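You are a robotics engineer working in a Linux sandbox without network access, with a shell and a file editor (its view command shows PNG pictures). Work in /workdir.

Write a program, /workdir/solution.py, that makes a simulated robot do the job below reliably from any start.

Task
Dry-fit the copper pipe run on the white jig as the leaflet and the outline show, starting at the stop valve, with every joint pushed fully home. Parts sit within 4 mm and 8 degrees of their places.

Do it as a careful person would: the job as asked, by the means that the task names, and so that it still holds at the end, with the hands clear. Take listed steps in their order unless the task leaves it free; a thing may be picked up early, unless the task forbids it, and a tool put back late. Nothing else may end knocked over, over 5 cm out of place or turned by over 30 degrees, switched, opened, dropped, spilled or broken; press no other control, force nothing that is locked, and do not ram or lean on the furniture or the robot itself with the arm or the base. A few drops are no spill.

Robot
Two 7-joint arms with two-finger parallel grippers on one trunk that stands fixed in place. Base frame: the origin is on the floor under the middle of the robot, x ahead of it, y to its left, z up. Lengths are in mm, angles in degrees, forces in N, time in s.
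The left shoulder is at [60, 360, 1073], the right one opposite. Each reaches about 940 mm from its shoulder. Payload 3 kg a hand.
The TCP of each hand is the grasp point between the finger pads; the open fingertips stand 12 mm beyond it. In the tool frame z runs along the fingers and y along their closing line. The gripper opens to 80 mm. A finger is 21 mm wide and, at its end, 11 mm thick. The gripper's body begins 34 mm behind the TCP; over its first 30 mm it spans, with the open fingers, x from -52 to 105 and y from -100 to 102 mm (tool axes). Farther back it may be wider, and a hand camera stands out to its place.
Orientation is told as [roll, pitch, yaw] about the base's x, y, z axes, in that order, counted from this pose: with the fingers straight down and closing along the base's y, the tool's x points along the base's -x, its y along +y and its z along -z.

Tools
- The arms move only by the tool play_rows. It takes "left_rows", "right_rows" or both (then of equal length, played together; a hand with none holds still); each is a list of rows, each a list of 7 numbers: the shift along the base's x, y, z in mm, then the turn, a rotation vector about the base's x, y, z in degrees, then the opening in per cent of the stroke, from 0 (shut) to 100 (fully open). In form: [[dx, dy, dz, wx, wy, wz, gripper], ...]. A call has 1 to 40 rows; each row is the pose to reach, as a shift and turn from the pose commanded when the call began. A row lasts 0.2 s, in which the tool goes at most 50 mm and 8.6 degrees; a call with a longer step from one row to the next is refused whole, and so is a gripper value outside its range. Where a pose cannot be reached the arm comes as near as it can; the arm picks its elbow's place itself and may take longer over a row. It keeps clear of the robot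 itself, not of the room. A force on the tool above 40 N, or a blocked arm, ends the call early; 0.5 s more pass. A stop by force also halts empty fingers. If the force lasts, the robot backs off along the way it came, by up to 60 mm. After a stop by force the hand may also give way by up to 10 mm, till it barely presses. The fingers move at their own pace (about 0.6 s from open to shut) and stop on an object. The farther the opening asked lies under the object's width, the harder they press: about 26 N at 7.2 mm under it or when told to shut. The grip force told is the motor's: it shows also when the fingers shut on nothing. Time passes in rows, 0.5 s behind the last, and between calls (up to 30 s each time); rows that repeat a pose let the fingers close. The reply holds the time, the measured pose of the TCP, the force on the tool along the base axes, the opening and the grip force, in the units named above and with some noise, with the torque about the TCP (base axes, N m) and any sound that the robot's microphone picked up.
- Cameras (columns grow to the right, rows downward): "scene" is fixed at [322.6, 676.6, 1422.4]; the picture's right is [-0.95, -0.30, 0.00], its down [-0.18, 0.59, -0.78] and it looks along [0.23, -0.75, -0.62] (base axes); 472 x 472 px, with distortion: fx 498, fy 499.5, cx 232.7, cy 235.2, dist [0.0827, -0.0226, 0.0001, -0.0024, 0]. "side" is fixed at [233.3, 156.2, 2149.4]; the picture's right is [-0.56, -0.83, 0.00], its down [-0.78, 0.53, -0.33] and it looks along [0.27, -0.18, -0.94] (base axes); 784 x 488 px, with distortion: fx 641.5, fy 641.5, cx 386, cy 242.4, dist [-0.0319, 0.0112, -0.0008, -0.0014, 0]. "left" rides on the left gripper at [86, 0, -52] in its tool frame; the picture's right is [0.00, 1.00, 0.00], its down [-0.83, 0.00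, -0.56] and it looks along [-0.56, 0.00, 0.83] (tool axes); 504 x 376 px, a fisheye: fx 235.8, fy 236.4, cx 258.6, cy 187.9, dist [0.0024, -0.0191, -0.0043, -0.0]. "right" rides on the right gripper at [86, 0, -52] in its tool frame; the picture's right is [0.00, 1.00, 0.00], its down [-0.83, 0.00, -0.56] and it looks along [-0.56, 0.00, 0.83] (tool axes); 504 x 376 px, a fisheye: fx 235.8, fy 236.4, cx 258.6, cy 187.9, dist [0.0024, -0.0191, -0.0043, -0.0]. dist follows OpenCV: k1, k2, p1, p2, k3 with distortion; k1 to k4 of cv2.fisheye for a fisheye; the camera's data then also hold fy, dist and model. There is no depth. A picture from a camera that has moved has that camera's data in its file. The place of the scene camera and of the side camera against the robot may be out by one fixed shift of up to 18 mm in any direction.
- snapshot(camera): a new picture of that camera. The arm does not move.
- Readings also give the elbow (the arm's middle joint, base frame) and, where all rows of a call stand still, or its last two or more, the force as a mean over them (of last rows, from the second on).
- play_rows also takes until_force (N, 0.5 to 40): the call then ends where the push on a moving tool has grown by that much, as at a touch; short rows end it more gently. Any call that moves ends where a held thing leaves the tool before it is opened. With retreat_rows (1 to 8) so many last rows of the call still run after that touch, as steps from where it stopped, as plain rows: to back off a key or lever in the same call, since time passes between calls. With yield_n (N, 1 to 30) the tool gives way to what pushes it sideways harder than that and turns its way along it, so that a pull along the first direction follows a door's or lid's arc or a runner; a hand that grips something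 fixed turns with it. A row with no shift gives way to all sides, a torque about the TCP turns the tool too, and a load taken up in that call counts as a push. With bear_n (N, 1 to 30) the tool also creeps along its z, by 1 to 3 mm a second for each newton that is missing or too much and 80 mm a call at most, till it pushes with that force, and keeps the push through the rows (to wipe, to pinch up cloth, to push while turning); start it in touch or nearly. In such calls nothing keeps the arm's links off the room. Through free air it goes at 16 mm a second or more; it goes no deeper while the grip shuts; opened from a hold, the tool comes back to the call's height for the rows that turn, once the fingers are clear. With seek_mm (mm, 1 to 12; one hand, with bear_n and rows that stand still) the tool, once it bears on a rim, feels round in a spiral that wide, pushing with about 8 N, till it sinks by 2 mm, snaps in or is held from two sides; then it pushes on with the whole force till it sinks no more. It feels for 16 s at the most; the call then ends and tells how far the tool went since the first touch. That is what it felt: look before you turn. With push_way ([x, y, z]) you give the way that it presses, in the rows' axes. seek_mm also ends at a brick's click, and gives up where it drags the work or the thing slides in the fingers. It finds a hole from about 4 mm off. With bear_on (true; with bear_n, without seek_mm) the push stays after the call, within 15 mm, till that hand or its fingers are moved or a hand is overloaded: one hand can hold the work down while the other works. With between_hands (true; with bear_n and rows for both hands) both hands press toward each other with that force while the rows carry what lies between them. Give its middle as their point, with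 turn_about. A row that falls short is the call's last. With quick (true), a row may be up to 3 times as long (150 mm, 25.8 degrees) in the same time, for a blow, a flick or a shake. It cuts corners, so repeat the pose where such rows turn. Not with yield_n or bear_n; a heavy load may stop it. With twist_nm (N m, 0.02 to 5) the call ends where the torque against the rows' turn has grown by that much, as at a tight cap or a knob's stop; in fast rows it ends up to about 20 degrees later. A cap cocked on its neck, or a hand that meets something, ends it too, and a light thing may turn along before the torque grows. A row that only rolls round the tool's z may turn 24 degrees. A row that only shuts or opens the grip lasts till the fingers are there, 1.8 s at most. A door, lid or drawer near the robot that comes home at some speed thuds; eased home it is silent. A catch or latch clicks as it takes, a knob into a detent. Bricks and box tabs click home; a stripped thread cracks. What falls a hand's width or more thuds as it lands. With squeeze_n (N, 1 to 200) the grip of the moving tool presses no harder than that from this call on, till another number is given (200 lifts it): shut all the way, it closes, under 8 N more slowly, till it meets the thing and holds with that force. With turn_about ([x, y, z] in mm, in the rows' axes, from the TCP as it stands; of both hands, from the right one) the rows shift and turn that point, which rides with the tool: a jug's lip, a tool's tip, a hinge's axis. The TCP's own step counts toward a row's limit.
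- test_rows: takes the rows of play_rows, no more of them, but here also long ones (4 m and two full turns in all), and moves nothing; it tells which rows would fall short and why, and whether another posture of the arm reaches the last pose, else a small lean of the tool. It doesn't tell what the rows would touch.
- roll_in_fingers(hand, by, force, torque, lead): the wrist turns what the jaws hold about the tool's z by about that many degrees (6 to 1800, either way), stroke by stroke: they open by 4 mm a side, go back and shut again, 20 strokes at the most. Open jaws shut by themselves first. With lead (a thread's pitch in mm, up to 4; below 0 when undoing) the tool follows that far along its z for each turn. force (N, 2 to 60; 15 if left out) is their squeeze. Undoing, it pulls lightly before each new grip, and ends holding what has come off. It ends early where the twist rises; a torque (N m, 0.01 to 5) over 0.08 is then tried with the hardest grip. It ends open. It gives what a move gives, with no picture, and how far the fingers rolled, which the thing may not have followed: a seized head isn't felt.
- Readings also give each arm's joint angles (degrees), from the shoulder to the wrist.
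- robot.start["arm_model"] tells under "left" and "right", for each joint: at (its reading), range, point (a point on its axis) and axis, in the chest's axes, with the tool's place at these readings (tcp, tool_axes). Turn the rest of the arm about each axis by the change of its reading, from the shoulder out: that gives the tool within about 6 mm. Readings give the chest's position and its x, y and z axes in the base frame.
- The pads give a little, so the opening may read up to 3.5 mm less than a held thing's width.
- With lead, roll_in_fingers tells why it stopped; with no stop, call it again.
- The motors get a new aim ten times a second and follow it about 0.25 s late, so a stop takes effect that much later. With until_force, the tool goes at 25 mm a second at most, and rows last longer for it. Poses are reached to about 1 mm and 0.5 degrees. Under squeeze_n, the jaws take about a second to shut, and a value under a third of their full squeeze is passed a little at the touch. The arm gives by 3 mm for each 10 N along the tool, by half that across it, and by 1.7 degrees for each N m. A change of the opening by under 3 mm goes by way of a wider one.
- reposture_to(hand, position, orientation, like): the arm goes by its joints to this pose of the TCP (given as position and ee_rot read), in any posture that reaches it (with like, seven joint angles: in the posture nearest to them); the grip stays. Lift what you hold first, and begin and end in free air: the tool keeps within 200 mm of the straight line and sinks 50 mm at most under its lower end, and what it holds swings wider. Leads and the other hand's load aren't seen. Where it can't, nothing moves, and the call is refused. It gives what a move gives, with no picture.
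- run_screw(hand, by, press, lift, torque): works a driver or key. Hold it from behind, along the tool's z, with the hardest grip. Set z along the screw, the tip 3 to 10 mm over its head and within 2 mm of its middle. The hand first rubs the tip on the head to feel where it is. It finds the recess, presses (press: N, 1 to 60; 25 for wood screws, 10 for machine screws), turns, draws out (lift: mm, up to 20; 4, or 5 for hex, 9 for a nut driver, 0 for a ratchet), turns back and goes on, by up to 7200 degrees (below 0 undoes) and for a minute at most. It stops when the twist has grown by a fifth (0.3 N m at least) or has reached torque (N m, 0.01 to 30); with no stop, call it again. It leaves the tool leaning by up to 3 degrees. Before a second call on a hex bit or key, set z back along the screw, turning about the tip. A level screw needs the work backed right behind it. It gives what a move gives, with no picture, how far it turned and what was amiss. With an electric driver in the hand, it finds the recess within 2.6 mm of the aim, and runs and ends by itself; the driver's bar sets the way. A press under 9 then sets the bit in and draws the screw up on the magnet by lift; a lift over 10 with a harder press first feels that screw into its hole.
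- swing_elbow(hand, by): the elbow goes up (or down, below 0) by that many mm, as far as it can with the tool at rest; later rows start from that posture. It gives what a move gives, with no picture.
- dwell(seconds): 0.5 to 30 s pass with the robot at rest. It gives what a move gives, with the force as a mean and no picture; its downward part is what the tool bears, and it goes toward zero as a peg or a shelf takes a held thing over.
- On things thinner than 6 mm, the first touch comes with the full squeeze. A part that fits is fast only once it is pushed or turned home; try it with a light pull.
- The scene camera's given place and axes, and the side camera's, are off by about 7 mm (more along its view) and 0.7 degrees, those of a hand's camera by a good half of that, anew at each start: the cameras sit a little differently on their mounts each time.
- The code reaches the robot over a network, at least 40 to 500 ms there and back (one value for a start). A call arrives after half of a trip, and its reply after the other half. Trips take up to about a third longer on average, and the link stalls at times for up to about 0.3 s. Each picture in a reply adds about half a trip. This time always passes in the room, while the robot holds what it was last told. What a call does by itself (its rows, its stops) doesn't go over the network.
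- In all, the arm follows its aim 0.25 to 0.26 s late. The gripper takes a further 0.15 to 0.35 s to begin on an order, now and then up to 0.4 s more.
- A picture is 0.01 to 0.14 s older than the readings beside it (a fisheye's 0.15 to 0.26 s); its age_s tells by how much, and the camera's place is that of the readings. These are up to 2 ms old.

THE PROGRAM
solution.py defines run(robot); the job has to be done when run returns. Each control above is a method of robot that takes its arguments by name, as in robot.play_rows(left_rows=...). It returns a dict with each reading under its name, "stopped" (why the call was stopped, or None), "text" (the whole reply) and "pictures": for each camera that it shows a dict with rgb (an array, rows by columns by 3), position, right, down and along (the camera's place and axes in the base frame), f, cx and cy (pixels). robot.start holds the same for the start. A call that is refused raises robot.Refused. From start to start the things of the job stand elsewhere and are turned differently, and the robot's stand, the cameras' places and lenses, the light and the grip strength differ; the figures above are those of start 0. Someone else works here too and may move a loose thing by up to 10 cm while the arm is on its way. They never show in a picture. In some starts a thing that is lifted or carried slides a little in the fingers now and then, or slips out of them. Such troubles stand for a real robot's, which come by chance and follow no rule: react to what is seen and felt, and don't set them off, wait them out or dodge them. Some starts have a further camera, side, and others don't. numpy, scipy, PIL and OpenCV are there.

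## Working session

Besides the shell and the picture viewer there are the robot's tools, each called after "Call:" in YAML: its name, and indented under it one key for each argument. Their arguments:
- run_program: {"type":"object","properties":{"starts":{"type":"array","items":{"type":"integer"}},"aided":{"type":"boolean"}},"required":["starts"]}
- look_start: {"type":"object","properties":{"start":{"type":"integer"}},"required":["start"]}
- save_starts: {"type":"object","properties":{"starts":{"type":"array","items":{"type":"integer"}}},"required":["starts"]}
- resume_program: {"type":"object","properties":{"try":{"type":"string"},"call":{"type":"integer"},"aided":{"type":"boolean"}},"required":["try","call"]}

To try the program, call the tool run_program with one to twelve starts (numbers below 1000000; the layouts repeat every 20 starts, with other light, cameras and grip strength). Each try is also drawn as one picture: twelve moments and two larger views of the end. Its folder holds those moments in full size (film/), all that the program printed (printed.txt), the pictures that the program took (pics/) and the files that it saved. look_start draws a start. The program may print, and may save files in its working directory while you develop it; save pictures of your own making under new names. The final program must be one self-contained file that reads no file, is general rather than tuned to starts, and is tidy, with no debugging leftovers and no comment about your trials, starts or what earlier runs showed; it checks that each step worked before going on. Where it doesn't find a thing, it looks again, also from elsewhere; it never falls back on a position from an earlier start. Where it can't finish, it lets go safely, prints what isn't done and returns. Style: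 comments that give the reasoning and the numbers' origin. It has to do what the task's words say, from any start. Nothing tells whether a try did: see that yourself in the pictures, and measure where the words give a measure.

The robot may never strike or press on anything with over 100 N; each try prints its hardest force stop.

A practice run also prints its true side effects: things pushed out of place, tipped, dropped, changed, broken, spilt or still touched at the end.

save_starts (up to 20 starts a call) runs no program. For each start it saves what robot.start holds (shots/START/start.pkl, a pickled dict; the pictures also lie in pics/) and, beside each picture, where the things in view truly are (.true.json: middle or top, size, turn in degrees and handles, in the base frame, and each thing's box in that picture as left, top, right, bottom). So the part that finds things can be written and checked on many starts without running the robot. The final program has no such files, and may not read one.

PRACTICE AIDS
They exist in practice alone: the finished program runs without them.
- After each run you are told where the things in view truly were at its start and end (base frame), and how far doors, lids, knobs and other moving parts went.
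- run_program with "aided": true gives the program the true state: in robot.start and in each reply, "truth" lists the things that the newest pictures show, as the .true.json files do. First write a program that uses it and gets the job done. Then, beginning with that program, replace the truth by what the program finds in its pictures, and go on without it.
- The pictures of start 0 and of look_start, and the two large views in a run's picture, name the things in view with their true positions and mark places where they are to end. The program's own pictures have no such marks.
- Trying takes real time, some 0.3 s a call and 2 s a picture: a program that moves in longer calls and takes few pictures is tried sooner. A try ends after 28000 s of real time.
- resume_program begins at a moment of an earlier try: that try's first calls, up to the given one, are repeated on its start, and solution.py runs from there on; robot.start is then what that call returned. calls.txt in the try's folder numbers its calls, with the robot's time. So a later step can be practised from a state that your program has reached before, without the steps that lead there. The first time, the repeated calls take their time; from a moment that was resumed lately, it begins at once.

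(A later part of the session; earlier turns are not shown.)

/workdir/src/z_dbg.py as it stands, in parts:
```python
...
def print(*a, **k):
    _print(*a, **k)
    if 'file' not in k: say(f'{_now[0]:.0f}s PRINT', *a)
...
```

```bash
cd /workdir && ls runs/053_start203/pics | sed -n 1,400p | tr '\n' ' ' | cut -c1-6000; echo; awk '$2>1400 && $2<2800' runs/053_start203/calls.txt | awk '{print $4}' | sort | uniq -c; awk '$2>1400 && $2<2800 && $4=="snapshot"' runs/053_start203/calls.txt | awk '{printf "%s:%s ", $1,$2}'
```

```text
000_left.json 000_left.png 000_right.json 000_right.png 000_scene.json 000_scene.png 000_side.json 000_side.png 015_right.json 015_right.png 020_right.json 020_right.png 028_right.json 028_right.png 034_right.json 034_right.png 040_right.json 040_right.png 047_right.json 047_right.png 054_right.json 054_right.png 062_right.json 062_right.png 068_right.json 068_right.png 090_left.json 090_left.png 094_left.json 094_left.png 100_left.json 100_left.png 1019_right.json 1019_right.png 1023_right.json 1023_right.png 1029_right.json 1029_right.png 102_left.json 102_left.png 1050_right.json 1050_right.png 1053_right.json 1053_right.png 1073_left.json 1073_left.png 108_left.json 108_left.png 1098_left.json 1098_left.png 1103_left.json 1103_left.png 1108_left.json 1108_left.png 1134_left.json 1134_left.png 1138_left.json 1138_left.png 114_left.json 114_left.png 1152_right.json 1152_right.png 1176_right.json 1176_right.png 1182_right.json 1182_right.png 1186_right.json 1186_right.png 1189_right.json 1189_right.png 1192_right.json 1192_right.png 1209_right.json 1209_right.png 1212_right.json 1212_right.png 121_left.json 121_left.png 1230_left.json 1230_left.png 1256_left.json 1256_left.png 1261_left.json 1261_left.png 1268_left.json 1268_left.png 128_left.json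 128_left.png 1293_left.json 1293_left.png 1297_left.json 1297_left.png 1302_left.json 1302_left.png 1325_left.json 1325_left.png 1328_left.json 1328_left.png 1335_left.json 1335_left.png 134_left.json 134_left.png 1362_left.json 1362_left.png 1367_left.json 1367_left.png 1370_left.json 1370_left.png 1375_left.json 1375_left.png 1388_right.json 1388_right.png 1411_right.json 1411_right.png 1414_right.json 1414_right.png 1432_left.json 1432_left.png 1455_left.json 1455_left.png 1460_left.json 1460_left.png 1473_right.json 1473_right.png 1492_right.json 1492_right.png 1516_right.json 1516_right.png 154_right.json 154_right.png 1572_right.json 1572_right.png 1577_right.json 1577_right.png 1580_right.json 1580_right.png 1587_right.json 1587_right.png 1604_right.json 1604_right.png 1624_right.json 1624_right.png 1629_right.json 1629_right.png 1632_right.json 1632_right.png 1633_right.json 1633_right.png 1634_right.json 1634_right.png 1641_right.json 1641_right.png 1665_right.json 1665_right.png 1668_right.json 1668_right.png 1674_right.json 1674_right.png 1688_right.json 1688_right.png 168_right.json 168_right.png 1708_right.json 1708_right.png 1789_right.json 1789_right.png 1794_right.json 1794_right.png 179_right.json 179_right.png 1800_right.json 1800_right.png 1801_right.json 1801_right.png 1809_right.json 1809_right.png 1834_right.json 1834_right.png 1838_right.json 1838_right.png 1854_left.json 1854_left.png 1858_left.json 1858_left.png 185_right.json 185_right.png 189_right.json 189_right.png 1941_left.json 1941_left.png 1944_left.json 1944_left.png 1947_left.json 1947_left.png 1953_left.json 1953_left.png 1969_left.json 1969_left.png 1990_left.json 1990_left.png 2004_right.json 2004_right.png 2008_right.json 2008_right.png 2011_right.json 2011_right.png 2028_right.json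 2028_right.png 2049_right.json 2049_right.png 2054_right.json 2054_right.png 2058_right.json 2058_right.png 2065_right.json 2065_right.png 207_right.json 207_right.png 2089_right.json 2089_right.png 2092_right.json 2092_right.png 2096_right.json 2096_right.png 2114_right.json 2114_right.png 2138_right.json 2138_right.png 2325_right.json 2325_right.png 2328_right.json 2328_right.png 2331_right.json 2331_right.png 2336_right.json 2336_right.png 233_right.json 233_right.png 2341_right.json 2341_right.png 2344_right.json 2344_right.png 2349_right.json 2349_right.png 2352_right.json 2352_right.png 238_right.json 238_right.png 244_right.json 244_right.png 249_right.json 249_right.png 269_right.json 269_right.png 295_right.json 295_right.png 304_right.json 304_right.png 311_right.json 311_right.png 315_right.json 315_right.png 331_right.json 331_right.png 348_right.json 348_right.png 352_right.json 352_right.png 387_right.json 387_right.png 392_right.json 392_right.png 396_right.json 396_right.png 403_right.json 403_right.png 404_right.json 404_right.png 421_right.json 421_right.png 443_right.json 443_right.png 448_right.json 448_right.png 453_right.json 453_right.png 461_right.json 461_right.png 474_right.json 474_right.png 493_right.json 493_right.png 498_right.json 498_right.png 502_right.json 502_right.png 507_right.json 507_right.png 526_right.json 526_right.png 549_right.json 549_right.png 555_right.json 555_right.png 562_right.json 562_right.png 565_right.json 565_right.png 571_right.json 571_right.png 589_right.json 589_right.png 610_right.json 610_right.png 617_right.json 617_right.png 620_right.json 620_right.png 625_right.json 625_right.png 645_right.json 645_right.png 662_right.json 662_right.png 665_right.json 665_right.png 687_right.json 687_right.png 690_right.json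 690_right.png 698_right.json 698_right.png 704_right.json 704_right.png 710_right.json 710_right.png 723_right.json 723_right.png 745_right.json 745_right.png 749_right.json 749_right.png 754_right.json 754_right.png 757_right.json 757_right.png 781_right.json 781_right.png 787_right.json 787_right.png 803_left.json 803_left.png 829_left.json 829_left.png 833_left.json 833_left.png 848_right.json 848_right.png 874_right.json 874_right.png 877_right.json 877_right.png 898_left.json 898_left.png 925_left.json 925_left.png 930_left.json 930_left.png 938_left.json 938_left.png 962_left.json 962_left.png 967_left.json 967_left.png 973_left.json 973_left.png 977_left.json 977_left.png 991_right.json 991_right.png 

     55 dwell
    478 play_rows
     89 reposture_to
     55 snapshot
766:1408.6 770:1415.0 785:1458.0 810:1506.2 813:1510.5 833:1558.8 860:1611.4 865:1619.2 872:1637.8 896:1685.0 901:1693.6 907:1703.4 911:1709.8 924:1744.6 952:1798.9 956:1804.5 961:1818.7 982:1860.1 985:1864.5 1004:1909.8 1029:1960.8 1034:1968.7 1039:1982.1 1064:2030.5 1068:2036.3 1082:2075.3 1105:2120.2 1111:2129.7 1115:2135.6 1118:2139.8 1121:2147.9 1138:2181.9 1141:2186.1 1158:2229.5 1184:2281.3 1189:2289.3 1196:2307.2 1220:2352.8 1224:2359.2 1229:2373.1 1252:2417.3 1255:2421.5 1262:2439.8 1288:2491.3 1293:2500.0 1296:2504.3 1301:2512.0 1314:2547.8 1337:2591.8 1340:2596.2 1357:2639.8 1380:2687.3 1385:2695.3 1398:2727.1 1416:2759.9 
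```

```bash
cd /workdir && python3 - <<'E'
import glob,os,cv2,numpy as np
fs=sorted([f for f in glob.glob('runs/053_start203/pics/*.png') if 770<=int(os.path.basename(f).split('_')[0])<=1520],key=lambda f:int(os.path.basename(f).split('_')[0]))
print(len(fs))
ims=[]
for f in fs:
    im=cv2.imread(f)[0:300,60:450]; im=cv2.resize(im,None,fx=.5,fy=.5,interpolation=cv2.INTER_AREA)
    cv2.putText(im,os.path.basename(f)[:-4],(2,12),0,.45,(0,0,255),1); ims.append(im)
while len(ims)%8: ims.append(ims[0]*0)
cv2.imwrite('/tmp/m.png',np.vstack([np.hstack(ims[i:i+8]) for i in range(0,len(ims),8)]))
E
```

```text
59
```

View /tmp/m.png

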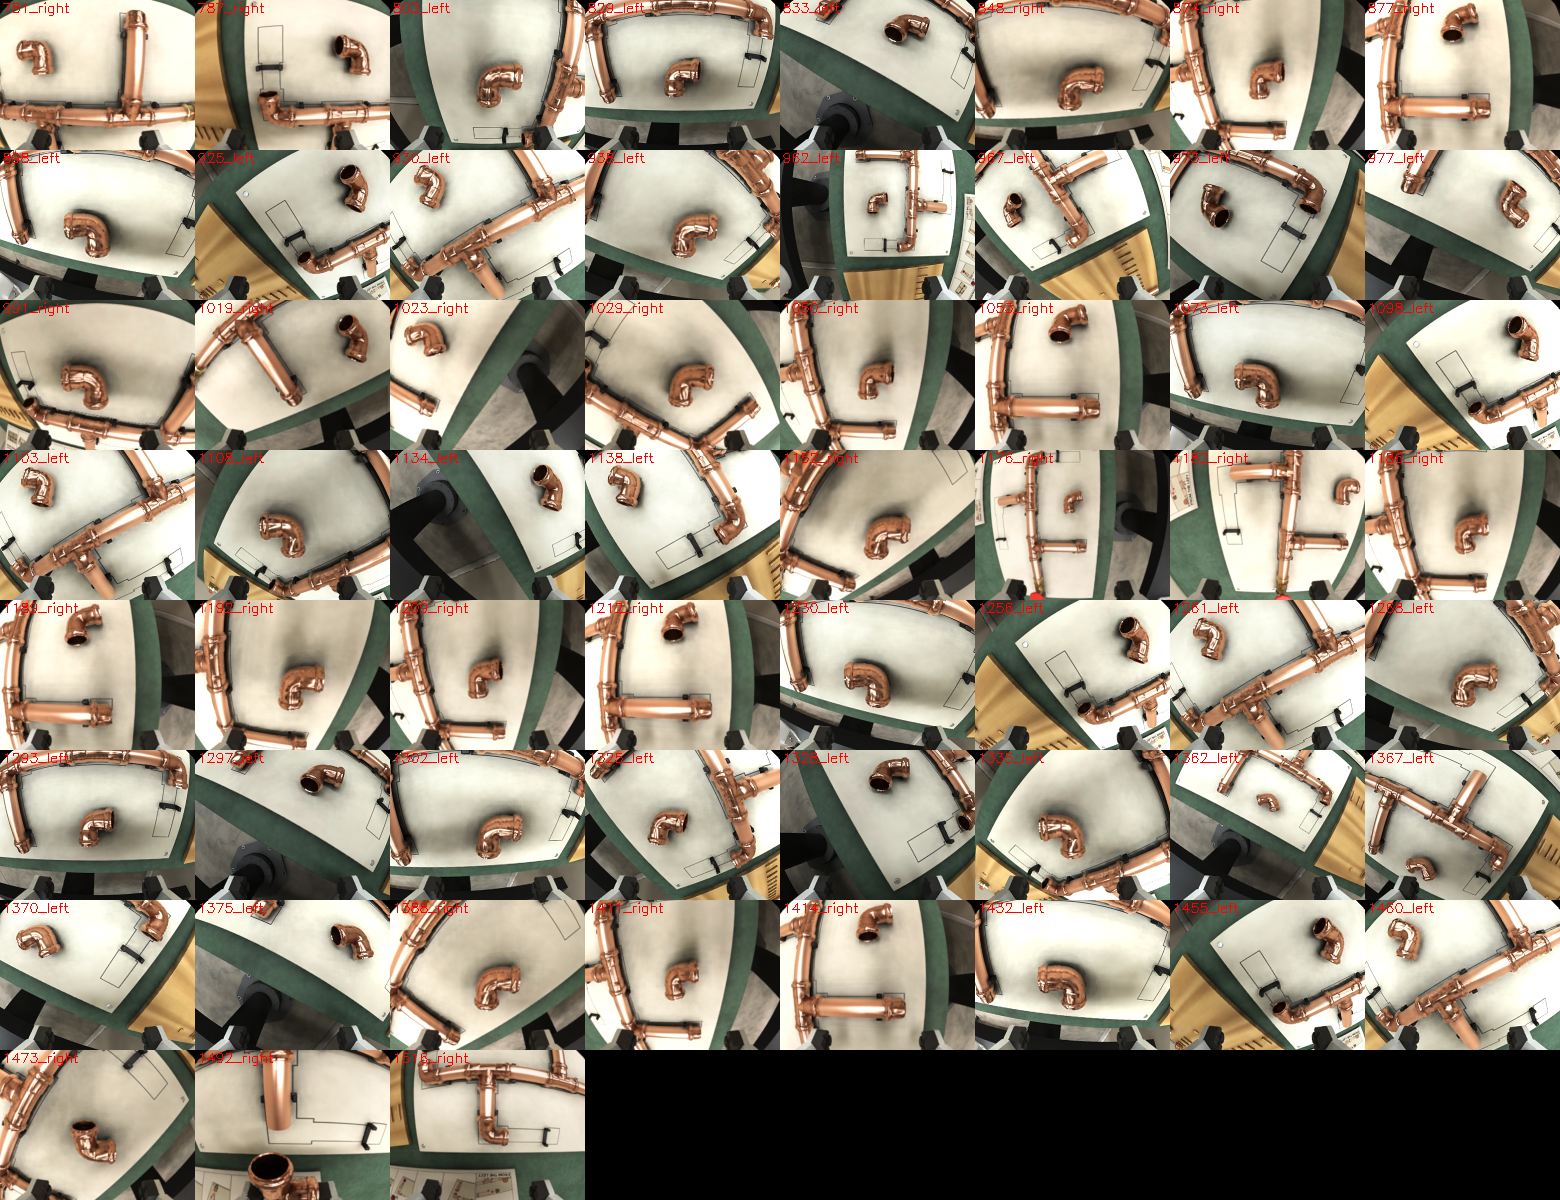

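```bash
cd /workdir && ls dev; cat dev/mall.sh; sed -n 1,200p dev/mock.py; cat mk.sh; cat runs/053_start203/pics/877_right.json
```

```text
S.py
b1.py
b2.py
b3.py
b4.py
ba0.py
ba1.py
base0.py
c1.py
c2.py
c3.py
c4.py
cal1.py
cal2.py
cal3.py
cal4.py
cal5.py
cal6.py
cam0.py
chk.py
ctx.py
dbg.py
e2.py
e3.py
e4.py
e5.py
e6.py
final1.py
h1.py
h2.py
h3.py
h4.py
k1.py
lay.pkl
lay.py
m1.py
m10.py
m2.py
m3.py
m4.py
m5.py
m6.py
m7.py
m8.py
m9.py
mall.sh
mk2.py
mk3.py
mock.py
outl.pkl
ov1.py
p1.py
p2.py
p3.py
p4.py
sf.py
st.py
t1.py
t2.py
t3.py
t4.py
t5.py
t6.py
t7.py
w1.py
x0.pkl
x1.py
x2.py
x3.py
x4.py
x5.py
x6.py
x7.py
export OMP_NUM_THREADS=1 OPENBLAS_NUM_THREADS=1; mkdir -p /tmp/mk; cd /workdir
echo "$@" | tr ' ' '\n' | xargs -P2 -I{} sh -c 'python dev/mock.py {} > /tmp/mk/{} 2>&1'
for k in "$@"; do cat /tmp/mk/$k | cut -c1-700; done
"""kinematic mock: python dev/mock.py K [seed]"""
import sys;sys.path.insert(0,'dev')
import S,pickle,time,traceback; import numpy as np
from numpy.linalg import norm,inv
from t1 import truth
K=int(sys.argv[1]); rng=np.random.default_rng(int(sys.argv[2]) if len(sys.argv)>2 else 0); VERB=len(sys.argv)>3
JIG={0:(662,161),1:(662,61),2:(612,111),3:(562,11),4:(512,111),5:(562,161),6:(612,161),7:(512,111),8:(712,61),9:(612,161),10:(512,61),11:(512,111),12:(612,161),13:(562,11),14:(562,161),15:(562,161),16:(712,111),17:(612,161),18:(512,161),19:(712,161)}
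jig=S.level(*JIG[K%20],752); tr=truth(K)
KINDS={'short':S.SHORT,'medium':S.MEDIUM,'long':S.LONG,'tee':S.TEE,'elbow':S.ELBOW,'end':S.STOP_END,'adaptor':S.ADAPTOR,'cap':S.CAP}
pipes=[t for t in tr if t['name'].endswith('copper pipe')]; byaw=pipes[0]['yaw']+90
board=S.level(*np.mean([t['centre'] for t in pipes],0)[:2],754,byaw)@S.pose((-87,0,0)); size=np.array([305.,340])
leaf=[t for t in tr if 'leaflet' in t['name']]
lf=S.level(*leaf[0]['centre'][:2],740,leaf[0]['yaw']+90)@S.pose((-96.5,0,0)) if leaf else jig@S.level(rng.uniform(165,180),-170,-12,rng.uniform(-4,4))
leaflet=S.Wall(lf[:3,3],lf[:3,:3]@S.unit(np.array([-1,0,.36])),lf[1,3]-(210 if leaf else 300)); wall=S.Wall(S.carry(jig,(0,-696,-12)),np.array([0,1.,0]))
world=S.Site(jig); world.boards.append((board,-size/2,size/2)); world.walls=[wall]
for t in tr:
    k=next((KINDS[w] for w in t['name'].split() if w in KINDS),None)
    if k and 'board' not in t['name'] and 'leaflet' not in t['name']:
        yaw=t['yaw']+90 if k.is_pipe else t['yaw']-90 if k.is_round else t['yaw']
        T=S.level(*t['centre'],yaw)@S.pose(-k.middle*(1,1,0)); world.loose.append(S.Part(k,world.lay(k,T[:2,3],yaw)))
        if not k.is_round and t['tilt']>3: world.loose[-1].T=S.shifted(world.loose[-1].T,(0,0,-6))@S.pose(turn=np.array([1,-1,0])*t['tilt']*.707)
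world.add_rails()
worst={}; cur=['']
def mark(name,v):
    if v<worst.get(name,(1e9,))[0]: worst[name]=(round(float(v)),cur[0],[f.name for f in traceback.extract_stack() if f.filename.endswith('S.py')][-5:-1])
def pts(a,joints):
    m=a.model; T=a.chest; out=[]
    for p,ax,t in zip(m['point'],S.unit(m['axis']),joints-m['at']):
        out.append((S.carry(T,p),T[:3,:3]@ax)); T=T@S.pose(p,ax*t)@S.pose(-p)
    return out
def wc(a,joints):
    (p,u),(q,v)=pts(a,joints)[4:6]; return p+u*((q-p)@u)
def caps(a):
    T,_,(el,_)=a.chain(a.joints); w=wc(a,a.joints)
    return np.vstack([np.linspace(el,w,5),S.carry(T,[(0,0,-70),(0,0,-150),(0,0,-230)])])
class Robot:
    class Refused(Exception): pass
    def __init__(s):
        s.start=pickle.load(open(f'shots/{K%20}/start.pkl','rb')); s.t=0; s.A={k:S.Arm(s,k) for k in ('left','right')}
        for k,a in s.A.items(): a.tool=a.chain(a.joints)[0]; a.aim=a.tool; a.wall=wall
        s.start=dict(s.start,**s.reply())
    def reply(s,stopped=None):
        r=dict(time=s.t,stopped=stopped,text='')
        for k,a in s.A.items():
            r[k+'_position']=a.tool[:3,3]; r[k+'_ee_rot']=S.Rotation.from_matrix((a.tool@S.DOWNWARD)[:3,:3]).as_euler('xyz',degrees=True)
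            r[k+'_width']=a.width; r[k+'_joint angles']=a.joints; r[k+'_force']=np.zeros(3)
        return r
    def watch(s,a,fast):
        T,_,(el,_)=a.chain(a.joints); lo,hi=a.model['range'].T
        mark('elbow-wall',(el-wall[0])@wall[1]-120); mark('wrist-wall',(wc(a,a.joints)-wall[0])@wall[1]-105); mark('wrist-table',wc(a,a.joints)[2]-770-100)
        mark('twist',100-abs(a.joints[[2,4]]).max()); mark('limit',np.minimum(a.joints-lo,hi-a.joints).min())
        corners=S.carry(T,S.hand_boxes(a.width)[:,S.CORNERS,range(3)].reshape(-1,3))
        mark('hand-wall',((corners-wall[0])@wall[1]).min())
        c=corners[(corners[:,2]<1005)&(corners[:,1]>leaflet.end)]
        if len(c): mark('hand-leaflet',((c-leaflet[0])@leaflet[1]).min())
        o=s.A['left' if a.side=='right' else 'right']; mark('hands',norm(caps(a)[:,None]-caps(o),axis=2).min())
        if fast and f.site and f.site.loose and T[2,3]<900:
            ob=f.site.obstacles(); w=f.site.walls; f.site.walls=[]
            mark('room',f.site.clearance(T,a.width,ob)); f.site.walls=w
            if f.held and a.side==f.arm.side:
                c=S.carry(T@inv(f.grasp),f.held.kind.cloud[::6]); near=ob[(abs(ob[:,:2]-T[:2,3])<130).all(1),:3]
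                if len(near) and c[:,2].min()>775: mark('load',S.cKDTree(near).query(c)[0].min())
    def ik(s,a,T):
        lo,hi=a.model['range'].T; q=a.joints
        for _ in range(6):
            P,J,_=a.chain(q); e=np.r_[(T-P)[:3,3],S.turn_between(P,T)]
            if norm(e)<.05: break
            free=np.ones(7)
            for _ in range(3):
                M=J*free; d=M.T@np.linalg.solve(M@M.T+.01*np.eye(6),e); over=((q+d<lo)|(q+d>hi))&(free>0)
                if not over.any(): break
                free[over]=0
            q=np.clip(q+d*min(1,15/(abs(d).max()+1e-9)),lo,hi)
        a.joints=q; a.tool=a.chain(q)[0]
    def play_rows(s,left_rows=None,right_rows=None,**o):
        a=s.A['left' if left_rows else 'right']; rows=np.array(left_rows or right_rows); A=a.aim; d=np.diff(np.vstack([np.zeros(7),rows]),axis=0)
        assert len(rows)<=40 and norm(d[:,:3],axis=1).max()<50 and 0<=rows[:,6].min() and rows[:,6].max()<=100,rows
        for r,dd in zip(rows,d):
            T=S.pose(turn=r[3:6])@A; T[:3,3]=A[:3,3]+r[:3]
            assert norm(S.turn_between(a.aim,T))<8.6
            a.aim=T; s.t+=.2
            if norm(dd[:6])>0 and ('until_force' not in o or r is rows[-1] or (r==rows[-1]).all()): s.ik(a,T); s.watch(a,norm(dd[:3])>11)
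            a.width=r[6]*.8 if r[6]>0 or not ('squeeze_n' in o or f.held) else gripw[0]-2
        s.t+=.8
        return s.reply()
    def reposture_to(s,hand,position,orientation,like):
        a=s.A[hand]; a.aim=S.tool_pose(position,*orientation[::-1]); a.joints=np.clip(like,*a.model['range'].T); s.ik(a,a.aim); s.watch(a,False); s.t+=2; count['repost']+=1; return s.reply()
    def dwell(s,seconds): s.t+=seconds+.3; return s.reply()
gripw=[0]; count=S.Counter()
class V:
    def __init__(s,arm): s.place=s.reported=arm.tool@S.CAMERA; s.hand=[]; s.maps={}; s.data={'rgb':0}; count['look']+=1
    def plan(s,*a): return np.full((4,3),100),np.ones(4,bool)
S.Arm.look=lambda s,b=():V(s)
S.View=lambda d:None
S.find_jig=lambda v,h:(1,jig); S.locate=lambda v,j:(0,0); S.calibrate=lambda j,sh:(print('shots',len(sh)) if len(sh)<18 else 0,(jig,[np.eye(4)]*2))[1]
S.find_board=lambda v,t:(board,wall); S.find_leaflet=lambda v,t:[leaflet]
S.filling=lambda *a:1; S.hollowness=lambda *a:0; S.note=lambda *a:None
S.resting_pose=lambda site,p,v:(p,.8)
def fit(kind,start,*a,**k):
    fr=sys._getframe(1)
    while fr.f_code.co_name.startswith('<'): fr=fr.f_back
    if fr.f_code.co_name=='measure':
        p=fr.f_locals['part']; return p.T,.8*(kind is p.kind)
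    return start,.8
S.fit=fit
def stock(s,view,centre,half=200):
    if not s.site.loose and not s.site.placed: s.site.loose=list(world.loose)
S.Fitter.take_stock=stock
_feel=S.Arm.feel
def feel(s,shift,force,pace=1):
    who=sys._getframe(1).f_code.co_name; shift=np.array(shift,float); L=norm(shift); u=shift/L; free=1e9
    if who=='lay_down': free=(s.tool@inv(f.grasp))[2,3]-752-f.held.kind.rest
    if who=='push': free=(f.site.goal(num[0])-s.tool@inv(f.grasp))[:3,3]@u
    if who=='press' and abs(u[2])<.3: free=L-max(0,sys._getframe(1).f_locals['past']-2)
    if free>1e-2: _feel(s,u*min(L,free),force,pace)
    return free<L
S.Arm.feel=feel
num=[0]
def wrap(name,pre=None,post=None):
    g=getattr(S.Fitter,name)
    def h(s,*a,**k):
        if pre: pre(*a)
        t=time.process_time()
        try: r=g(s,*a,**k)
        finally: cpu[name]+=time.process_time()-t
        if post: post(r,*a)
        return r
    setattr(S.Fitter,name,h)
cpu=S.Counter(); plans=[]
wrap('take',lambda p,t,w:gripw.__setitem__(0,w))
wrap('do_step',lambda n,a:(num.__setitem__(0,n),cur.__setitem__(0,n)))
wrap('finish',lambda:cur.__setitem__(0,'fin'))
wrap('plan',post=lambda r,p,n,sl=0:plans.append(f"{n}{r[0].side[0]}{'>' if r[3] is not None else ''}{'/'*(r[1].width==37)}{'!'*sl}"))
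wrap('viewpoint'); wrap('press')
_ca=S.Arm.check_arrival
def ca(s):
    T=s.aim
    try: _ca(s)
    except S.Trouble: print('  REACH',cur[0],s.side,[x.name for x in traceback.extract_stack() if x.filename.endswith('S.py')][-6:],np.r_[T[:3,3],S.Rotation.from_matrix((T@S.DOWNWARD)[:3,:3]).as_euler('xyz',degrees=True)].round(),s.joints.round(),s.strain(T)); raise
S.Arm.check_arrival=ca
_adj=S.Fitter.press
def adj(s,*a):
    try: return _adj(s,*a)
    except S.Trouble as e: print('  press',a,e); raise
S.Fitter.press=adj
R=Robot(); f=S.Fitter(R)
_seat=S.Fitter.seat
def seat(s,n):
    _seat(s,n)
    try: s.press(n,S.STEPS[n].push,S.HOME)
    except S.Trouble: pass
S.Fitter.seat=seat
def note(*a):
    if a[0]=='pressed':
        e=S.Rotation.from_matrix(a[6][:3,:3]).as_euler('xyz',degrees=True).round().astype(int); presses.append(f"{a[1]}:{a[2]}{a[5][0]}({e[2]},{e[1]},{e[0]};{a[6][2,3]-764:.0f})")
presses=[]; S.note=note
if __name__=='__main__':
    S.Fitter.look_over=lambda s,*a:sys.exit('FAILED '+' '.join(plans)); print('==',K,JIG[K%20]); t0=time.process_time(); f.run()
    print(' '.join(plans),f'| sim {R.t:.0f}s cpu {time.process_time()-t0:.0f}',dict(count),{k:round(v) for k,v in cpu.items() if k in('plan','viewpoint','press')})
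    print(' '.join(presses))
    lim={'twist':20,'elbow-wall':30,'wrist-wall':10,'wrist-table':10,'limit':2,'hand-wall':6,'hand-leaflet':5,'hands':230,'room':2,'load':5}
    print({k:v[0] for k,v in worst.items()})
    for k,v in worst.items():
        if v[0]<lim[k]: print('  !!',k,v)
#!/bin/bash
# mk.sh [debug dict | final]
cd /workdir; cat src/[a-y]_*.py > dev/S.py
if [ "$1" = final ]; then grep -v '^ *note(' dev/S.py | python -c "import sys;print(sys.stdin.read().rstrip())" > solution.py; else (cat dev/S.py; echo; echo "DEBUG = dict(${1:-})"; cat src/z_dbg.py ${2:-}) > solution.py; fi
python -c "import solution"
{"position": [462.3, -15.6, 907.9], "right": [-1.0, 0.0009, -0.0021], "down": [0.0007, 0.9974, 0.0734], "along": [0.0021, 0.0734, -0.9974], "f": 235.8, "cx": 258.6, "cy": 187.9, "fy": 236.4, "dist": [0.0024, -0.0191, -0.0043, -0.0], "model": "fisheye", "age_s": 0.228}
```

```bash
cd /workdir && sed -n 800,1180p solution.py
```

```text
    cols = np.flatnonzero((foot > 0) & (felt[foot - 5, np.arange(len(y))] > 0))
    if len(cols) < 40:
        return []
    offset, slope = straight_edge(y[cols], x[foot[cols]])
    # It has ended where felt is seen behind the line of its foot.
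    bare = y[(felt * (x[:, None] > offset + slope * y + 8)).sum(0) > 5]
    end = bare[bare < np.median(y[cols])].max(initial=y[0])
    # it stands as a tent 193 mm deep and 265 mm high, so it leans back by 20 degrees
    return [Wall(carry(table, (offset, 0, 0)), table[:3, :3] @ unit(np.array([-1, slope, .36])),
                 carry(table, (offset, end, 0))[1])]


# ------------------------------------------------------------------ the arms

def hand_boxes(gap):
    """The hand as boxes (low corner, high corner) in the tool frame, fingers gap apart.

    The sizes are the data sheet's, split up by the hand's shape: the body tapers and is only
    62 mm thick, the camera stands out on a stalk, and a finger thickens toward its root.
    """
    g = gap / 2
    finger = [((-10.5, g, -6), (10.5, g + 12, 12)), ((-10.5, g, -18), (10.5, g + 20, -6)),
              ((-11, g, -34), (11, g + 27, -18))]
    other = [((a[0], -b[1], a[2]), (b[0], -a[1], b[2])) for a, b in finger]
    return np.array(finger + other + [((-31, -97, -110), (31, 97, -34)),
                                      ((-31, -103, -110), (31, 103, -66)),
                                      ((-55, -45, -200), (55, 45, -48)),
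                                      ((30, -25, -100), (106, 25, -45))], float)


CAMERA = pose((86, 0, -52))     # a hand camera's place in the tool frame
LOOKS_ALONG = np.array([-.56, 0, .83])


class Arm:
    """One arm with its gripper and camera."""

    def __init__(self, robot, side):
        self.robot, self.side = robot, side
        self.chest = pose(robot.start["chest position"])
        self.chest[:3, :3] = np.transpose(robot.start["chest axes"])
        self.model = {key: np.array(value) for key, value in robot.start["arm_model"][side].items()}
        self.shoulder = carry(self.chest, self.model["point"][0])
        self.outward = np.sign(self.shoulder[1])
        self.wall = NEAREST_WALL
        self.mount, self.white = np.eye(4), np.ones(3)
        self.read(robot.start)
        self.aim, self.opening = self.tool, min(self.width, 80)

    def read(self, reply):
        roll, pitch, yaw = reply[self.side + "_ee_rot"]
        self.tool = tool_pose(reply[self.side + "_position"], yaw, pitch, roll)
        self.width = reply[self.side + "_width"]
        self.joints = np.array(reply[self.side + "_joint angles"])
        self.force = np.array(reply.get(self.side + "_mean force", reply[self.side + "_force"]))
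        self.stopped = reply["stopped"]

    def chain(self, joints):
        """At those joint angles: the tool's pose, its motion for a degree of each, elbow and wrist."""
        model, T, axes, points = self.model, self.chest, [], []
        for point, axis, turn in zip(model["point"], unit(model["axis"]), joints - model["at"]):
            axes.append(T[:3, :3] @ axis)
            points.append(carry(T, point))
            T = T @ pose(point, axis * turn) @ pose(-point)
        T = T @ pose(model["tcp"])
        T[:3, :3] = T[:3, :3] @ model["tool_axes"].T
        return T, np.c_[np.radians(np.cross(axes, T[:3, 3] - points)), axes].T, points[3:5]

    def follow(self, joints, T):
        """The joints at the nearby pose T. The robot gets there by turning them least."""
        for _ in range(3):
            S, motion, _ = self.chain(joints)
            error = np.r_[(T - S)[:3, 3], turn_between(S, T)]
            joints = joints + motion.T @ np.linalg.solve(motion @ motion.T + .002 * np.eye(6), error)
        return joints

    def slouch(self, joints):
        """How far a posture is from a good one.

        Good is the arm in one upright plane (third and fifth joint at 0) and no joint near its
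        end. But the housings of elbow and wrist reach 110 mm to the side and drift on the way,
        so they are to keep 210 and 135 mm from the wall.
        """
        low, high = self.model["range"].T
        cramped = np.maximum(12 - np.minimum(joints - low, high - joints), 0)
        close = np.maximum((210, 135) - (self.chain(joints)[2] - self.wall.point) @ self.wall.normal, 0)
        return norm([joints[2] / 12, joints[4] / 20, *close / (8, 2.5), *cramped / 2])

    def wrist(self, T):
        """The wrist's centre and the hand's turn against the arm, in a good posture.

        By the arm model the centre lies 207 mm behind the TCP and 88 mm toward the forearm,
        and the last joint has the middle of its range at 45 degrees of turn inward.
        """
        back = T[:3, 3] - 207 * T[:3, 2]
        out = back - self.shoulder - 200 * UP
        out = unit(out - T[:3, 2] * (out @ T[:3, 2]))
        turn = np.degrees(np.arctan2(-out @ T[:3, 1], -out @ T[:3, 0]))
        return back - 88 * out, wrap(turn + 45 * self.outward)

    def strain(self, T, slack=0):
        """0 for an easy pose, growing toward the limits, None beyond them.

        Upper arm and forearm are 327 and 393 mm long; the last joint turns 164 degrees. With
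        the hand in line with the forearm, the wrist has to flail for small turns; past that
        line, the forearm has to twist right round.
        """
        centre, turn = self.wrist(T)
        reach = centre - self.shoulder
        stretch = norm(reach)
        if not 230 < stretch < 706 + 4 * slack or abs(turn) > 145 + 4 * slack:
            return None
        # the forearm's axis points 12 degrees below the line from elbow to wrist
        forearm = np.degrees(np.arccos(-reach[2] / stretch)
                             - np.arccos((393 ** 2 - 327 ** 2 + stretch ** 2) / (786 * stretch))) - 12
        bend = forearm - np.degrees(np.arctan2(T[:2, 2] @ unit(reach[:2]), -T[2, 2]))
        if bend < -15:
            return None
        return (max(0, stretch - 670, 280 - stretch) / 20 + max(0, abs(turn) - 100) / 60
                + max(0, 18 - bend) / 8)

    def play(self, path, still=2, **options):
        """Run through the poses of path, one a row. Returns whether a touch ended it."""
        rows = [[*(T[:3, 3] - self.aim[:3, 3]), *turn_between(self.aim, T), self.opening / .8]
                for T in [*path] + [path[-1]] * still]
        try:
            self.read(self.robot.play_rows(**{self.side + "_rows": np.array(rows).tolist()}, **options))
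        except self.robot.Refused as refusal:
            raise Trouble(f"a move was refused: {refusal}")
        if self.stopped and "until_force" in options and "on the tool changed" in self.stopped:
            # the robot's own aim now lies on the rows' line, as far along as the tool got
            way = unit(path[-1][:3, 3] - self.aim[:3, 3])
            self.aim = shifted(self.aim, way * ((self.tool - self.aim)[:3, 3] @ way))
            return True
        self.aim = path[-1]
        self.check_arrival()
        return False

    def check_arrival(self):
        if (self.stopped or norm((self.tool - self.aim)[:3, 3]) > 12
                or norm(turn_between(self.tool, self.aim)) > 5):
            self.aim = self.tool
            raise Trouble(f"the {self.side} arm didn't get there: {self.stopped or 'out of reach'}")

    def line(self, T, pace, spin=0):
        """Rows straight to T at pace mm each; spin is a turn about z that they must include."""
        start = self.aim
        shift = T[:3, 3] - start[:3, 3]
        rest = turn_between(start, level(0, 0, 0, -spin) @ T)
        count = int(max(norm(shift) / pace, (abs(spin) + norm(rest)) / 7)) + 1
        path = []
        for t in np.arange(1, count + 1) / count:
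            path.append(level(0, 0, 0, spin * t) @ pose(turn=rest * t) @ start)
            path[-1][:3, 3] = start[:3, 3] + shift * t
        return path

    def move(self, T, pace=35, **options):
        """Straight to T, in calls of under 40 rows. Returns whether a touch ended it."""
        path = self.line(T, pace)
        return any(self.play(part, **options) for part in np.array_split(path, len(path) // 36 + 1))

    def sweep(self, T, spin=0):
        """A long move through free air. It halts to right the elbow before that drifts far."""
        path = self.line(T, 35, spin)
        while path:
            joints, count, least = self.joints, 0, self.slouch(self.joints)
            while count < min(len(path), 36) and (now := self.slouch(joints)) < max(least + 1, 4):
                joints, count, least = self.follow(joints, path[count]), count + 1, min(least, now)
            self.play(path[:count])
            path = path[count:]
            self.right_elbow()

    def right_elbow(self):
        """With the tool at rest, swing the elbow to where the arm slouches least."""
        here, options = self.chain(self.joints)[0], [(self.slouch(self.joints) - .6, [])]
        for sense in (1, -1):
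            trail, way = [self.joints], None
            for _ in range(21):
                free = np.linalg.svd(self.chain(trail[-1])[1])[2][-1]    # it doesn't move the tool
                way = sense * free if way is None else np.sign(free @ way) * free
                trail = [*trail, self.follow(trail[-1] + 4 * way, here)]
                options.append((self.slouch(trail[-1]) + .02 * len(trail), trail[1:]))
        # The joints go evenly to their aim. Over 7 of those steps the tool strays by under 5 mm.
        with suppress(self.robot.Refused):
            for like in cheapest(options)[1][::-7][::-1]:
                self.reposture(self.aim, like)

    def reposture(self, T, like):
        angles = Rotation.from_matrix((T @ DOWNWARD)[:3, :3]).as_euler("xyz", degrees=True)
        self.read(self.robot.reposture_to(hand=self.side, position=T[:3, 3].tolist(),
                                          orientation=angles.tolist(), like=like.tolist()))
        self.aim = T
        self.check_arrival()

    def untwist(self):
        """A limb that is twisted far, or at a joint's end, only gets back by a swing through free air."""
        if self.slouch(self.joints) > 5:
            top = self.aim[2, 3] + 150
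            for _ in range(5):      # each call ends at the first row that falls short
                with suppress(Trouble):
                    self.move(shifted(self.aim, (top - self.aim[2, 3]) * UP), pace=25)
            # a good posture with the hand upright, 440 mm ahead of the shoulder and 260 inward
            like = np.array([30, -5, 0, 127, 0, 58, 30])
            with suppress(self.robot.Refused):
                self.reposture(self.chain(like)[0], like)

    def settle(self, T, point=(0, 0, 0), within=.35, tries=4):
        """Go to T and take out what the joints' friction leaves, as seen at point (tool frame)."""
        self.move(T, pace=20)
        for _ in range(tries):
            turn = turn_between(self.tool, T)
            if norm(carry(T, point) - carry(self.tool, point)) < within and norm(turn) < .5:
                break
            aim = pose(turn=.7 * turn) @ self.aim
            aim[:3, 3] = self.aim[:3, 3] + .7 * (T[:3, 3] - self.tool[:3, 3])
            self.play([aim])

    def feel(self, shift, force, pace=1):
        """Move by shift till the push grows by force. Returns whether it did.

        A stop takes 0.25 s, so at 1 mm a row the push passes the limit by about 4 N.
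        """
        return self.move(shifted(self.aim, shift), pace, still=1, until_force=force)

    def creep(self, T, way, force):
        """Go that way in steps of 0.6 mm till abreast of T, or till the push has grown by force.

        Read at rest, the force is good to 0.3 N, and a step adds no more than about 2 N.
        """
        self.play([self.aim], still=3)
        rest = self.force
        for _ in range(50):
            if (T - self.tool)[:3, 3] @ way < .5 or (rest - self.force) @ way > force:
                break
            self.play([shifted(self.aim, .6 * way)], still=3)

    def open_to(self, gap):
        if abs(gap - self.opening) > .1:
            self.opening = gap
            self.play([self.aim], still=3)

    def hand(self):
        """The fingers and the body as they stand, for leaving them out of a picture."""
        boxes = hand_boxes(self.width)[:7]
        boxes[6, 1, 2] -= 5     # the body's edge is rounded, so the camera sees a little farther
        return [carry(self.tool, box(*b)) for b in boxes]

    def look(self, board=()):
        # a fisheye's picture is a quarter of a second old, so the arm must have come to rest
        self.read(self.robot.dwell(seconds=.5))
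        shots = []
        # The exposure flickers from picture to picture, and clipped red spoils the hues.
        while len(shots) < 3 and all(clipped > .015 for clipped, _ in shots):
            data = self.robot.snapshot(camera=self.side)["pictures"][self.side]
            shots.append((np.mean((data["rgb"][..., 0] > 252) & (data["rgb"][..., 2] < 170)), data))
        return View(cheapest(shots)[1], self.mount, self.white, self.hand(), board)

    def shut(self):
        """Slowly first, as fingers at full speed would kick loose parts out of their joints."""
        self.opening = 0
        self.play([self.aim], still=7, squeeze_n=7)
        self.play([self.aim], still=2, squeeze_n=200)

    def relax(self, way):
        """Stop pushing that way, without moving."""
        self.play([shifted(self.aim, way * ((self.tool - self.aim)[:3, 3] @ way))])

    def release(self, gap):
        """Open to that gap, and draw the fingers out along themselves; wider if they catch."""
        out = self.aim @ pose((0, 0, -32))
        for extra in (0, 4, 8):
            self.open_to(min(gap + extra, 80))
            if not self.move(out, 3, still=0, until_force=10):
                return
            self.move(self.aim @ pose((0, 0, 2)), still=0)
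        raise Trouble("the fingers are caught")


# ------------------------------------------------------------------ what is where

CORNERS = np.array(list(itertools.product((0, 1), repeat=3)))
# Rise, roll and pitch of a part that has come to lie on a rail, a saddle or another part.
TIPPED = [(5, 0, 0), (14, 0, 0), *((rise, *turn) for rise, a in ((4, 10), (10, 22))
                                   for turn in ((a, 0), (-a, 0), (0, a), (0, -a)))]


class Part:
    def __init__(self, kind, T):
        self.kind, self.T = kind, T
        self.relays = 0         # how often it was laid down for a new grip

    def pieces(self):
        return [carry(self.T, p) for p in self.kind.pieces]

    def middle(self):
        return carry(self.T, self.kind.middle)

    def tumbled(self):
        """Whether it is a tee or an elbow that leans more than a hand could follow, 35 degrees."""
        return not self.kind.is_round and self.T[2, 2] < .82

    def points(self, scale=1):
        """Some points on it, spread out from its middle by that factor."""
        return self.middle() + scale * (carry(self.T, self.kind.cloud[::5]) - self.middle())


def grid(low, high, step=3):
    axes = [np.linspace(a, b, int((b - a) / step) + 2) for a, b in zip(low, high)]
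    return np.stack(np.meshgrid(*axes), -1).reshape(-1, 3)


class Site:
    """The work place as last seen: jig, kit board, wall, leaflet and parts."""

    def __init__(self, jig):
        self.jig = jig
        self.boards = [(jig, *PLATE)]   # frame on its top, low and high corner
        self.walls = [NEAREST_WALL]
        self.loose, self.placed = [], {}
        self.misses = []                # tool poses where a grasp or a move failed, each with a radius
        self.ghosts = []                # parts that a closer look didn't bear out
        self.valve = [carry(jig, piece) for piece in VALVE]
        self.valve_socket = carry(jig @ level(0, 0, AXIS, 90), lathe([(88, AXIS), (120, AXIS)]))
        saddle = np.vstack([grid((-3, 12, 0), (3, 16, 15)), grid((-3, -16, 0), (3, -12, 15))])
        self.fixed = np.vstack([carry(jig @ level(x, y, 0, a), saddle) for x, y, a in SADDLES]
                               + [carry(jig, grid(p[0], p[-1], 7)) for p in VALVE])

    def parts(self):
        return [*self.loose, *self.placed.values()]

    def missing(self):
        """How many parts of each kind are not accounted for."""
        return Counter(step.kind for step in STEPS.values()) - Counter(p.kind for p in self.parts())

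    def disproved(self, part):
        """How often a closer look has found no such part in that place."""
        return sum(g.kind is part.kind and norm(g.middle() - part.middle()) < 20 for g in self.ghosts)

    def kit(self):
        """The kit board's corners, if it is known, a little wider for parts on its edge."""
        return [carry(frame, box((*(low - 10), 0), (*(high + 10), 0)))
                for frame, low, high in self.boards[1:]]

    def add_rails(self):
        """Round parts come between two rails, 32 mm long and 6 mm high, which stay behind.

        The rails all run as the pipes lie. They sit up to 7 mm off the part's middle, a pipe's
        toward the middle of the board. One mm more in height covers the calibration's error.
        """
        ways = [p.T[:3, 0] for p in self.loose if p.kind.is_pipe]
        way = max(ways, key=lambda w: sum(abs(w @ other) for other in ways), default=self.jig[:3, 0])
        for part in (p for p in self.loose if p.kind.is_round):
            frame = level(*part.T[:2, 3], self.ground(part.T[:3, 3]), heading(way))
            inward = np.sign(carry(inv(frame), self.boards[-1][0][:3, 3])[0])
            ends = sorted((23 * inward, -(11 if part.kind.is_pipe else 23) * inward))
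            rails = [grid((ends[0], y, 7), (ends[1], y + 5, 7)) for y in (12, -17)]
            self.fixed = np.vstack([self.fixed, carry(frame, np.vstack(rails))])

    def on_table(self, point):
        return (carry(inv(self.jig), point)[0] > PLATE[0][0] - FRONT_STRIP
                and all((point - wall.point) @ wall.normal > 0 for wall in self.walls))

    def ground(self, points):
        height = np.full(np.shape(points)[:-1], self.jig[2, 3] - TABLE_TO_JIG)
        for frame, low, high in self.boards:
            xy = carry(inv(frame), points)[..., :2]
            height[((xy > low) & (xy < high)).all(-1)] = frame[2, 3]
        return height

    def lay(self, kind, xy, yaw, dip=None):
        """The pose of a part that lies at xy; on flat ground, unless its dip is given."""
        tilt = pose(turn=(0, kind.dips[0] if dip is None else dip, 0))
        rest = -carry(tilt, np.vstack(kind.pieces))[:, 2].min()
        return level(*xy, self.ground(np.r_[xy, 0]) + rest, yaw) @ tilt

    def stand(self, kind, xy):
        """The two poses of a small part that has fallen and stands on end at xy."""
        return [pose((*xy, self.ground(np.r_[xy, 0]) + kind.nose), (0, a, 0)) for a in (90, -90)]

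    def drawn(self, number):
        """The place of a step's part on the outline."""
```

```bash
cd /workdir && cat dev/ctx.py | head -70; grep -n "ELBOW = " -B3 -A22 solution.py; grep -n "^class View" -A32 solution.py; grep -n "^RELAY\|^STEPS" -A2 solution.py
```

```text
import sys,re
pat,b,a=sys.argv[1],int(sys.argv[2]),int(sys.argv[3]); skip=r'^   elbow|^   measured|  pick #|^   fair|^   tight|take_stock'
for run in sys.argv[4:]:
    L=[re.sub(r' \[\d+\](?= )','',l.rstrip()) for l in open(f'/workdir/runs/{run}/trace.txt') if not re.search(skip,l)]; print('==',run); show=set()
    for i,l in enumerate(L):
        if re.search(pat,l): show|=set(range(max(0,i-b),min(len(L),i+a+1)))
    for i in sorted(show): print(('' if i-1 in show else '> ')+re.sub(r'; the commanded.*|the \w+ arm didn.t get there: stopped in|\.0\b| \[\d+\](?= )','',L[i]).replace('-0 ','0 ')[:170])
191-           + [lathe([(-13, 12), (13, 12)])] + turned([lathe([(0, 12), (13, 12)])], 90),
192-           33, [Grip(0, 29, 0, 29), Grip(29, 0, 90, 29, 1), Grip(-29, 0, 90, 29, 1)], legs=(0, 90, 180))
193-# An elbow is held by a bead, from a mouth to its back, or from its knee to both beads.
194:ELBOW = Kind("elbow", "copper", socket(33) + turned(socket(33), 90) + bend(), 33,
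195-             [Grip(0, 29, 0, 29), Grip(29, 0, 90, 29), Grip(11.5, 0, 0, 44, 1.5, square=True),
196-              Grip(0, 11.5, 90, 44, 1.5, square=True), Grip(9.3, 9.3, 45, 37, 2, square=True)],
197-             legs=(0, 90))
198-STOP_END = Kind("stop end", "copper",
199-                socket(12.5) + [lathe([(-7.5, 12.5), (-10, 12.2), (-11.7, 11), (-12.5, 9)])],
200-                12.5, [Grip(-2, 0, 90, 27.5), Grip(0, 0, 0, 25, 3, True)], dips=(-8, 3))
201-ADAPTOR = Kind("adaptor", "brass",
202-               socket(21.5, 13) + [lathe([(0, 15.5), (-7.5, 15.5)], 6),
203-                                   lathe([(-7.5, 10.4), (-21.5, 10.4)])],
204-               21.5, [Grip(-19.5, 0, 90, 21), Grip(0, 0, 0, 43, 3, True)], dips=(-3,))
205-CAP = Kind("thread cap", "red", [lathe([(9, 13), (-8, 13), (-9, 12)])],
206-           9, [Grip(-2.5, 0, 90, 26), Grip(0, 0, 0, 18, 3, True)], depth=14)
207-
208-
209-def lookalikes(kind):
210-    """The kinds that one of this kind may really be, each with its pose in this one's frame."""
211-    if kind.is_pipe:
212-        return [(other, pose((end * (other.nose - kind.nose), 0, 0)))
213-                for other in (SHORT, MEDIUM, LONG) for end in (1, -1) if other is not kind]
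214-    return [(TEE, level(0, 0, 0, yaw)) for yaw in (0, -90) if kind is ELBOW]
215-
216-
263:class View:
264-    """One picture with its camera. mount corrects the place that the camera reports.
265-
266-    hand holds the pieces of the hand that are in sight, board the kit board's corners.
267-    """
268-
269-    def __init__(self, data, mount=np.eye(4), white=(1, 1, 1), hand=(), board=()):
270-        u, _, vt = np.linalg.svd(np.array([data["right"], data["down"], data["along"]]).T)
271-        self.reported = pose(data["position"])
272-        self.reported[:3, :3] = u @ vt
273-        self.place = self.reported @ mount
274-        self.data, self.hand, self.board = data, list(hand), list(board)
275-        self.rgb = (data["rgb"] / np.asarray(white)).astype(np.float32)
276-        self.maps = {}
277-
278-    def project(self, points, place=None):
279-        q = carry(inv(self.place if place is None else place), points)
280-        x, y, z = q[..., 0], q[..., 1], q[..., 2]
281-        k = self.data["dist"]
282-        if self.data["model"] == "fisheye":
283-            r = np.hypot(x, y) + 1e-9
284-            t = np.arctan2(r * 1.0042, z)   # by the outline's size, the lenses enlarge 0.42 % more
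285-            s = t * np.polyval([*k[::-1], 1], np.minimum(t * t, 1.7)) / r
286-            x, y = x * s, y * s
287-        else:
288-            a, b = x / np.maximum(z, 1), y / np.maximum(z, 1)
289-            r2 = np.minimum(a * a + b * b, 1)
290-            s = np.polyval([k[4], k[1], k[0], 1], r2)
291-            x = a * s + 2 * k[2] * a * b + k[3] * (r2 + 2 * a * a)
292-            y = b * s + 2 * k[3] * a * b + k[2] * (r2 + 2 * b * b)
293-        return np.stack([self.data["f"] * x + self.data["cx"],
294-                         self.data["fy"] * y + self.data["cy"]], -1)
295-
221:STEPS = {
222-    2: Step(MEDIUM, 0, 61.3, 90, 90, 1),
223-    3: Step(TEE, 0, 0, 90, 90, 2),
--
241:RELAY = (-90, -113)     # the middle of the jig's largest free area, which both arms reach
242-VALVE = [box((-17, 90, 0), (17, 180, 32)), box((-22, 122, 0), (22, 168, 72))]  # body, wheel
243-FRONT_STRIP = 35    # how much of the table there is in front of the jig
```

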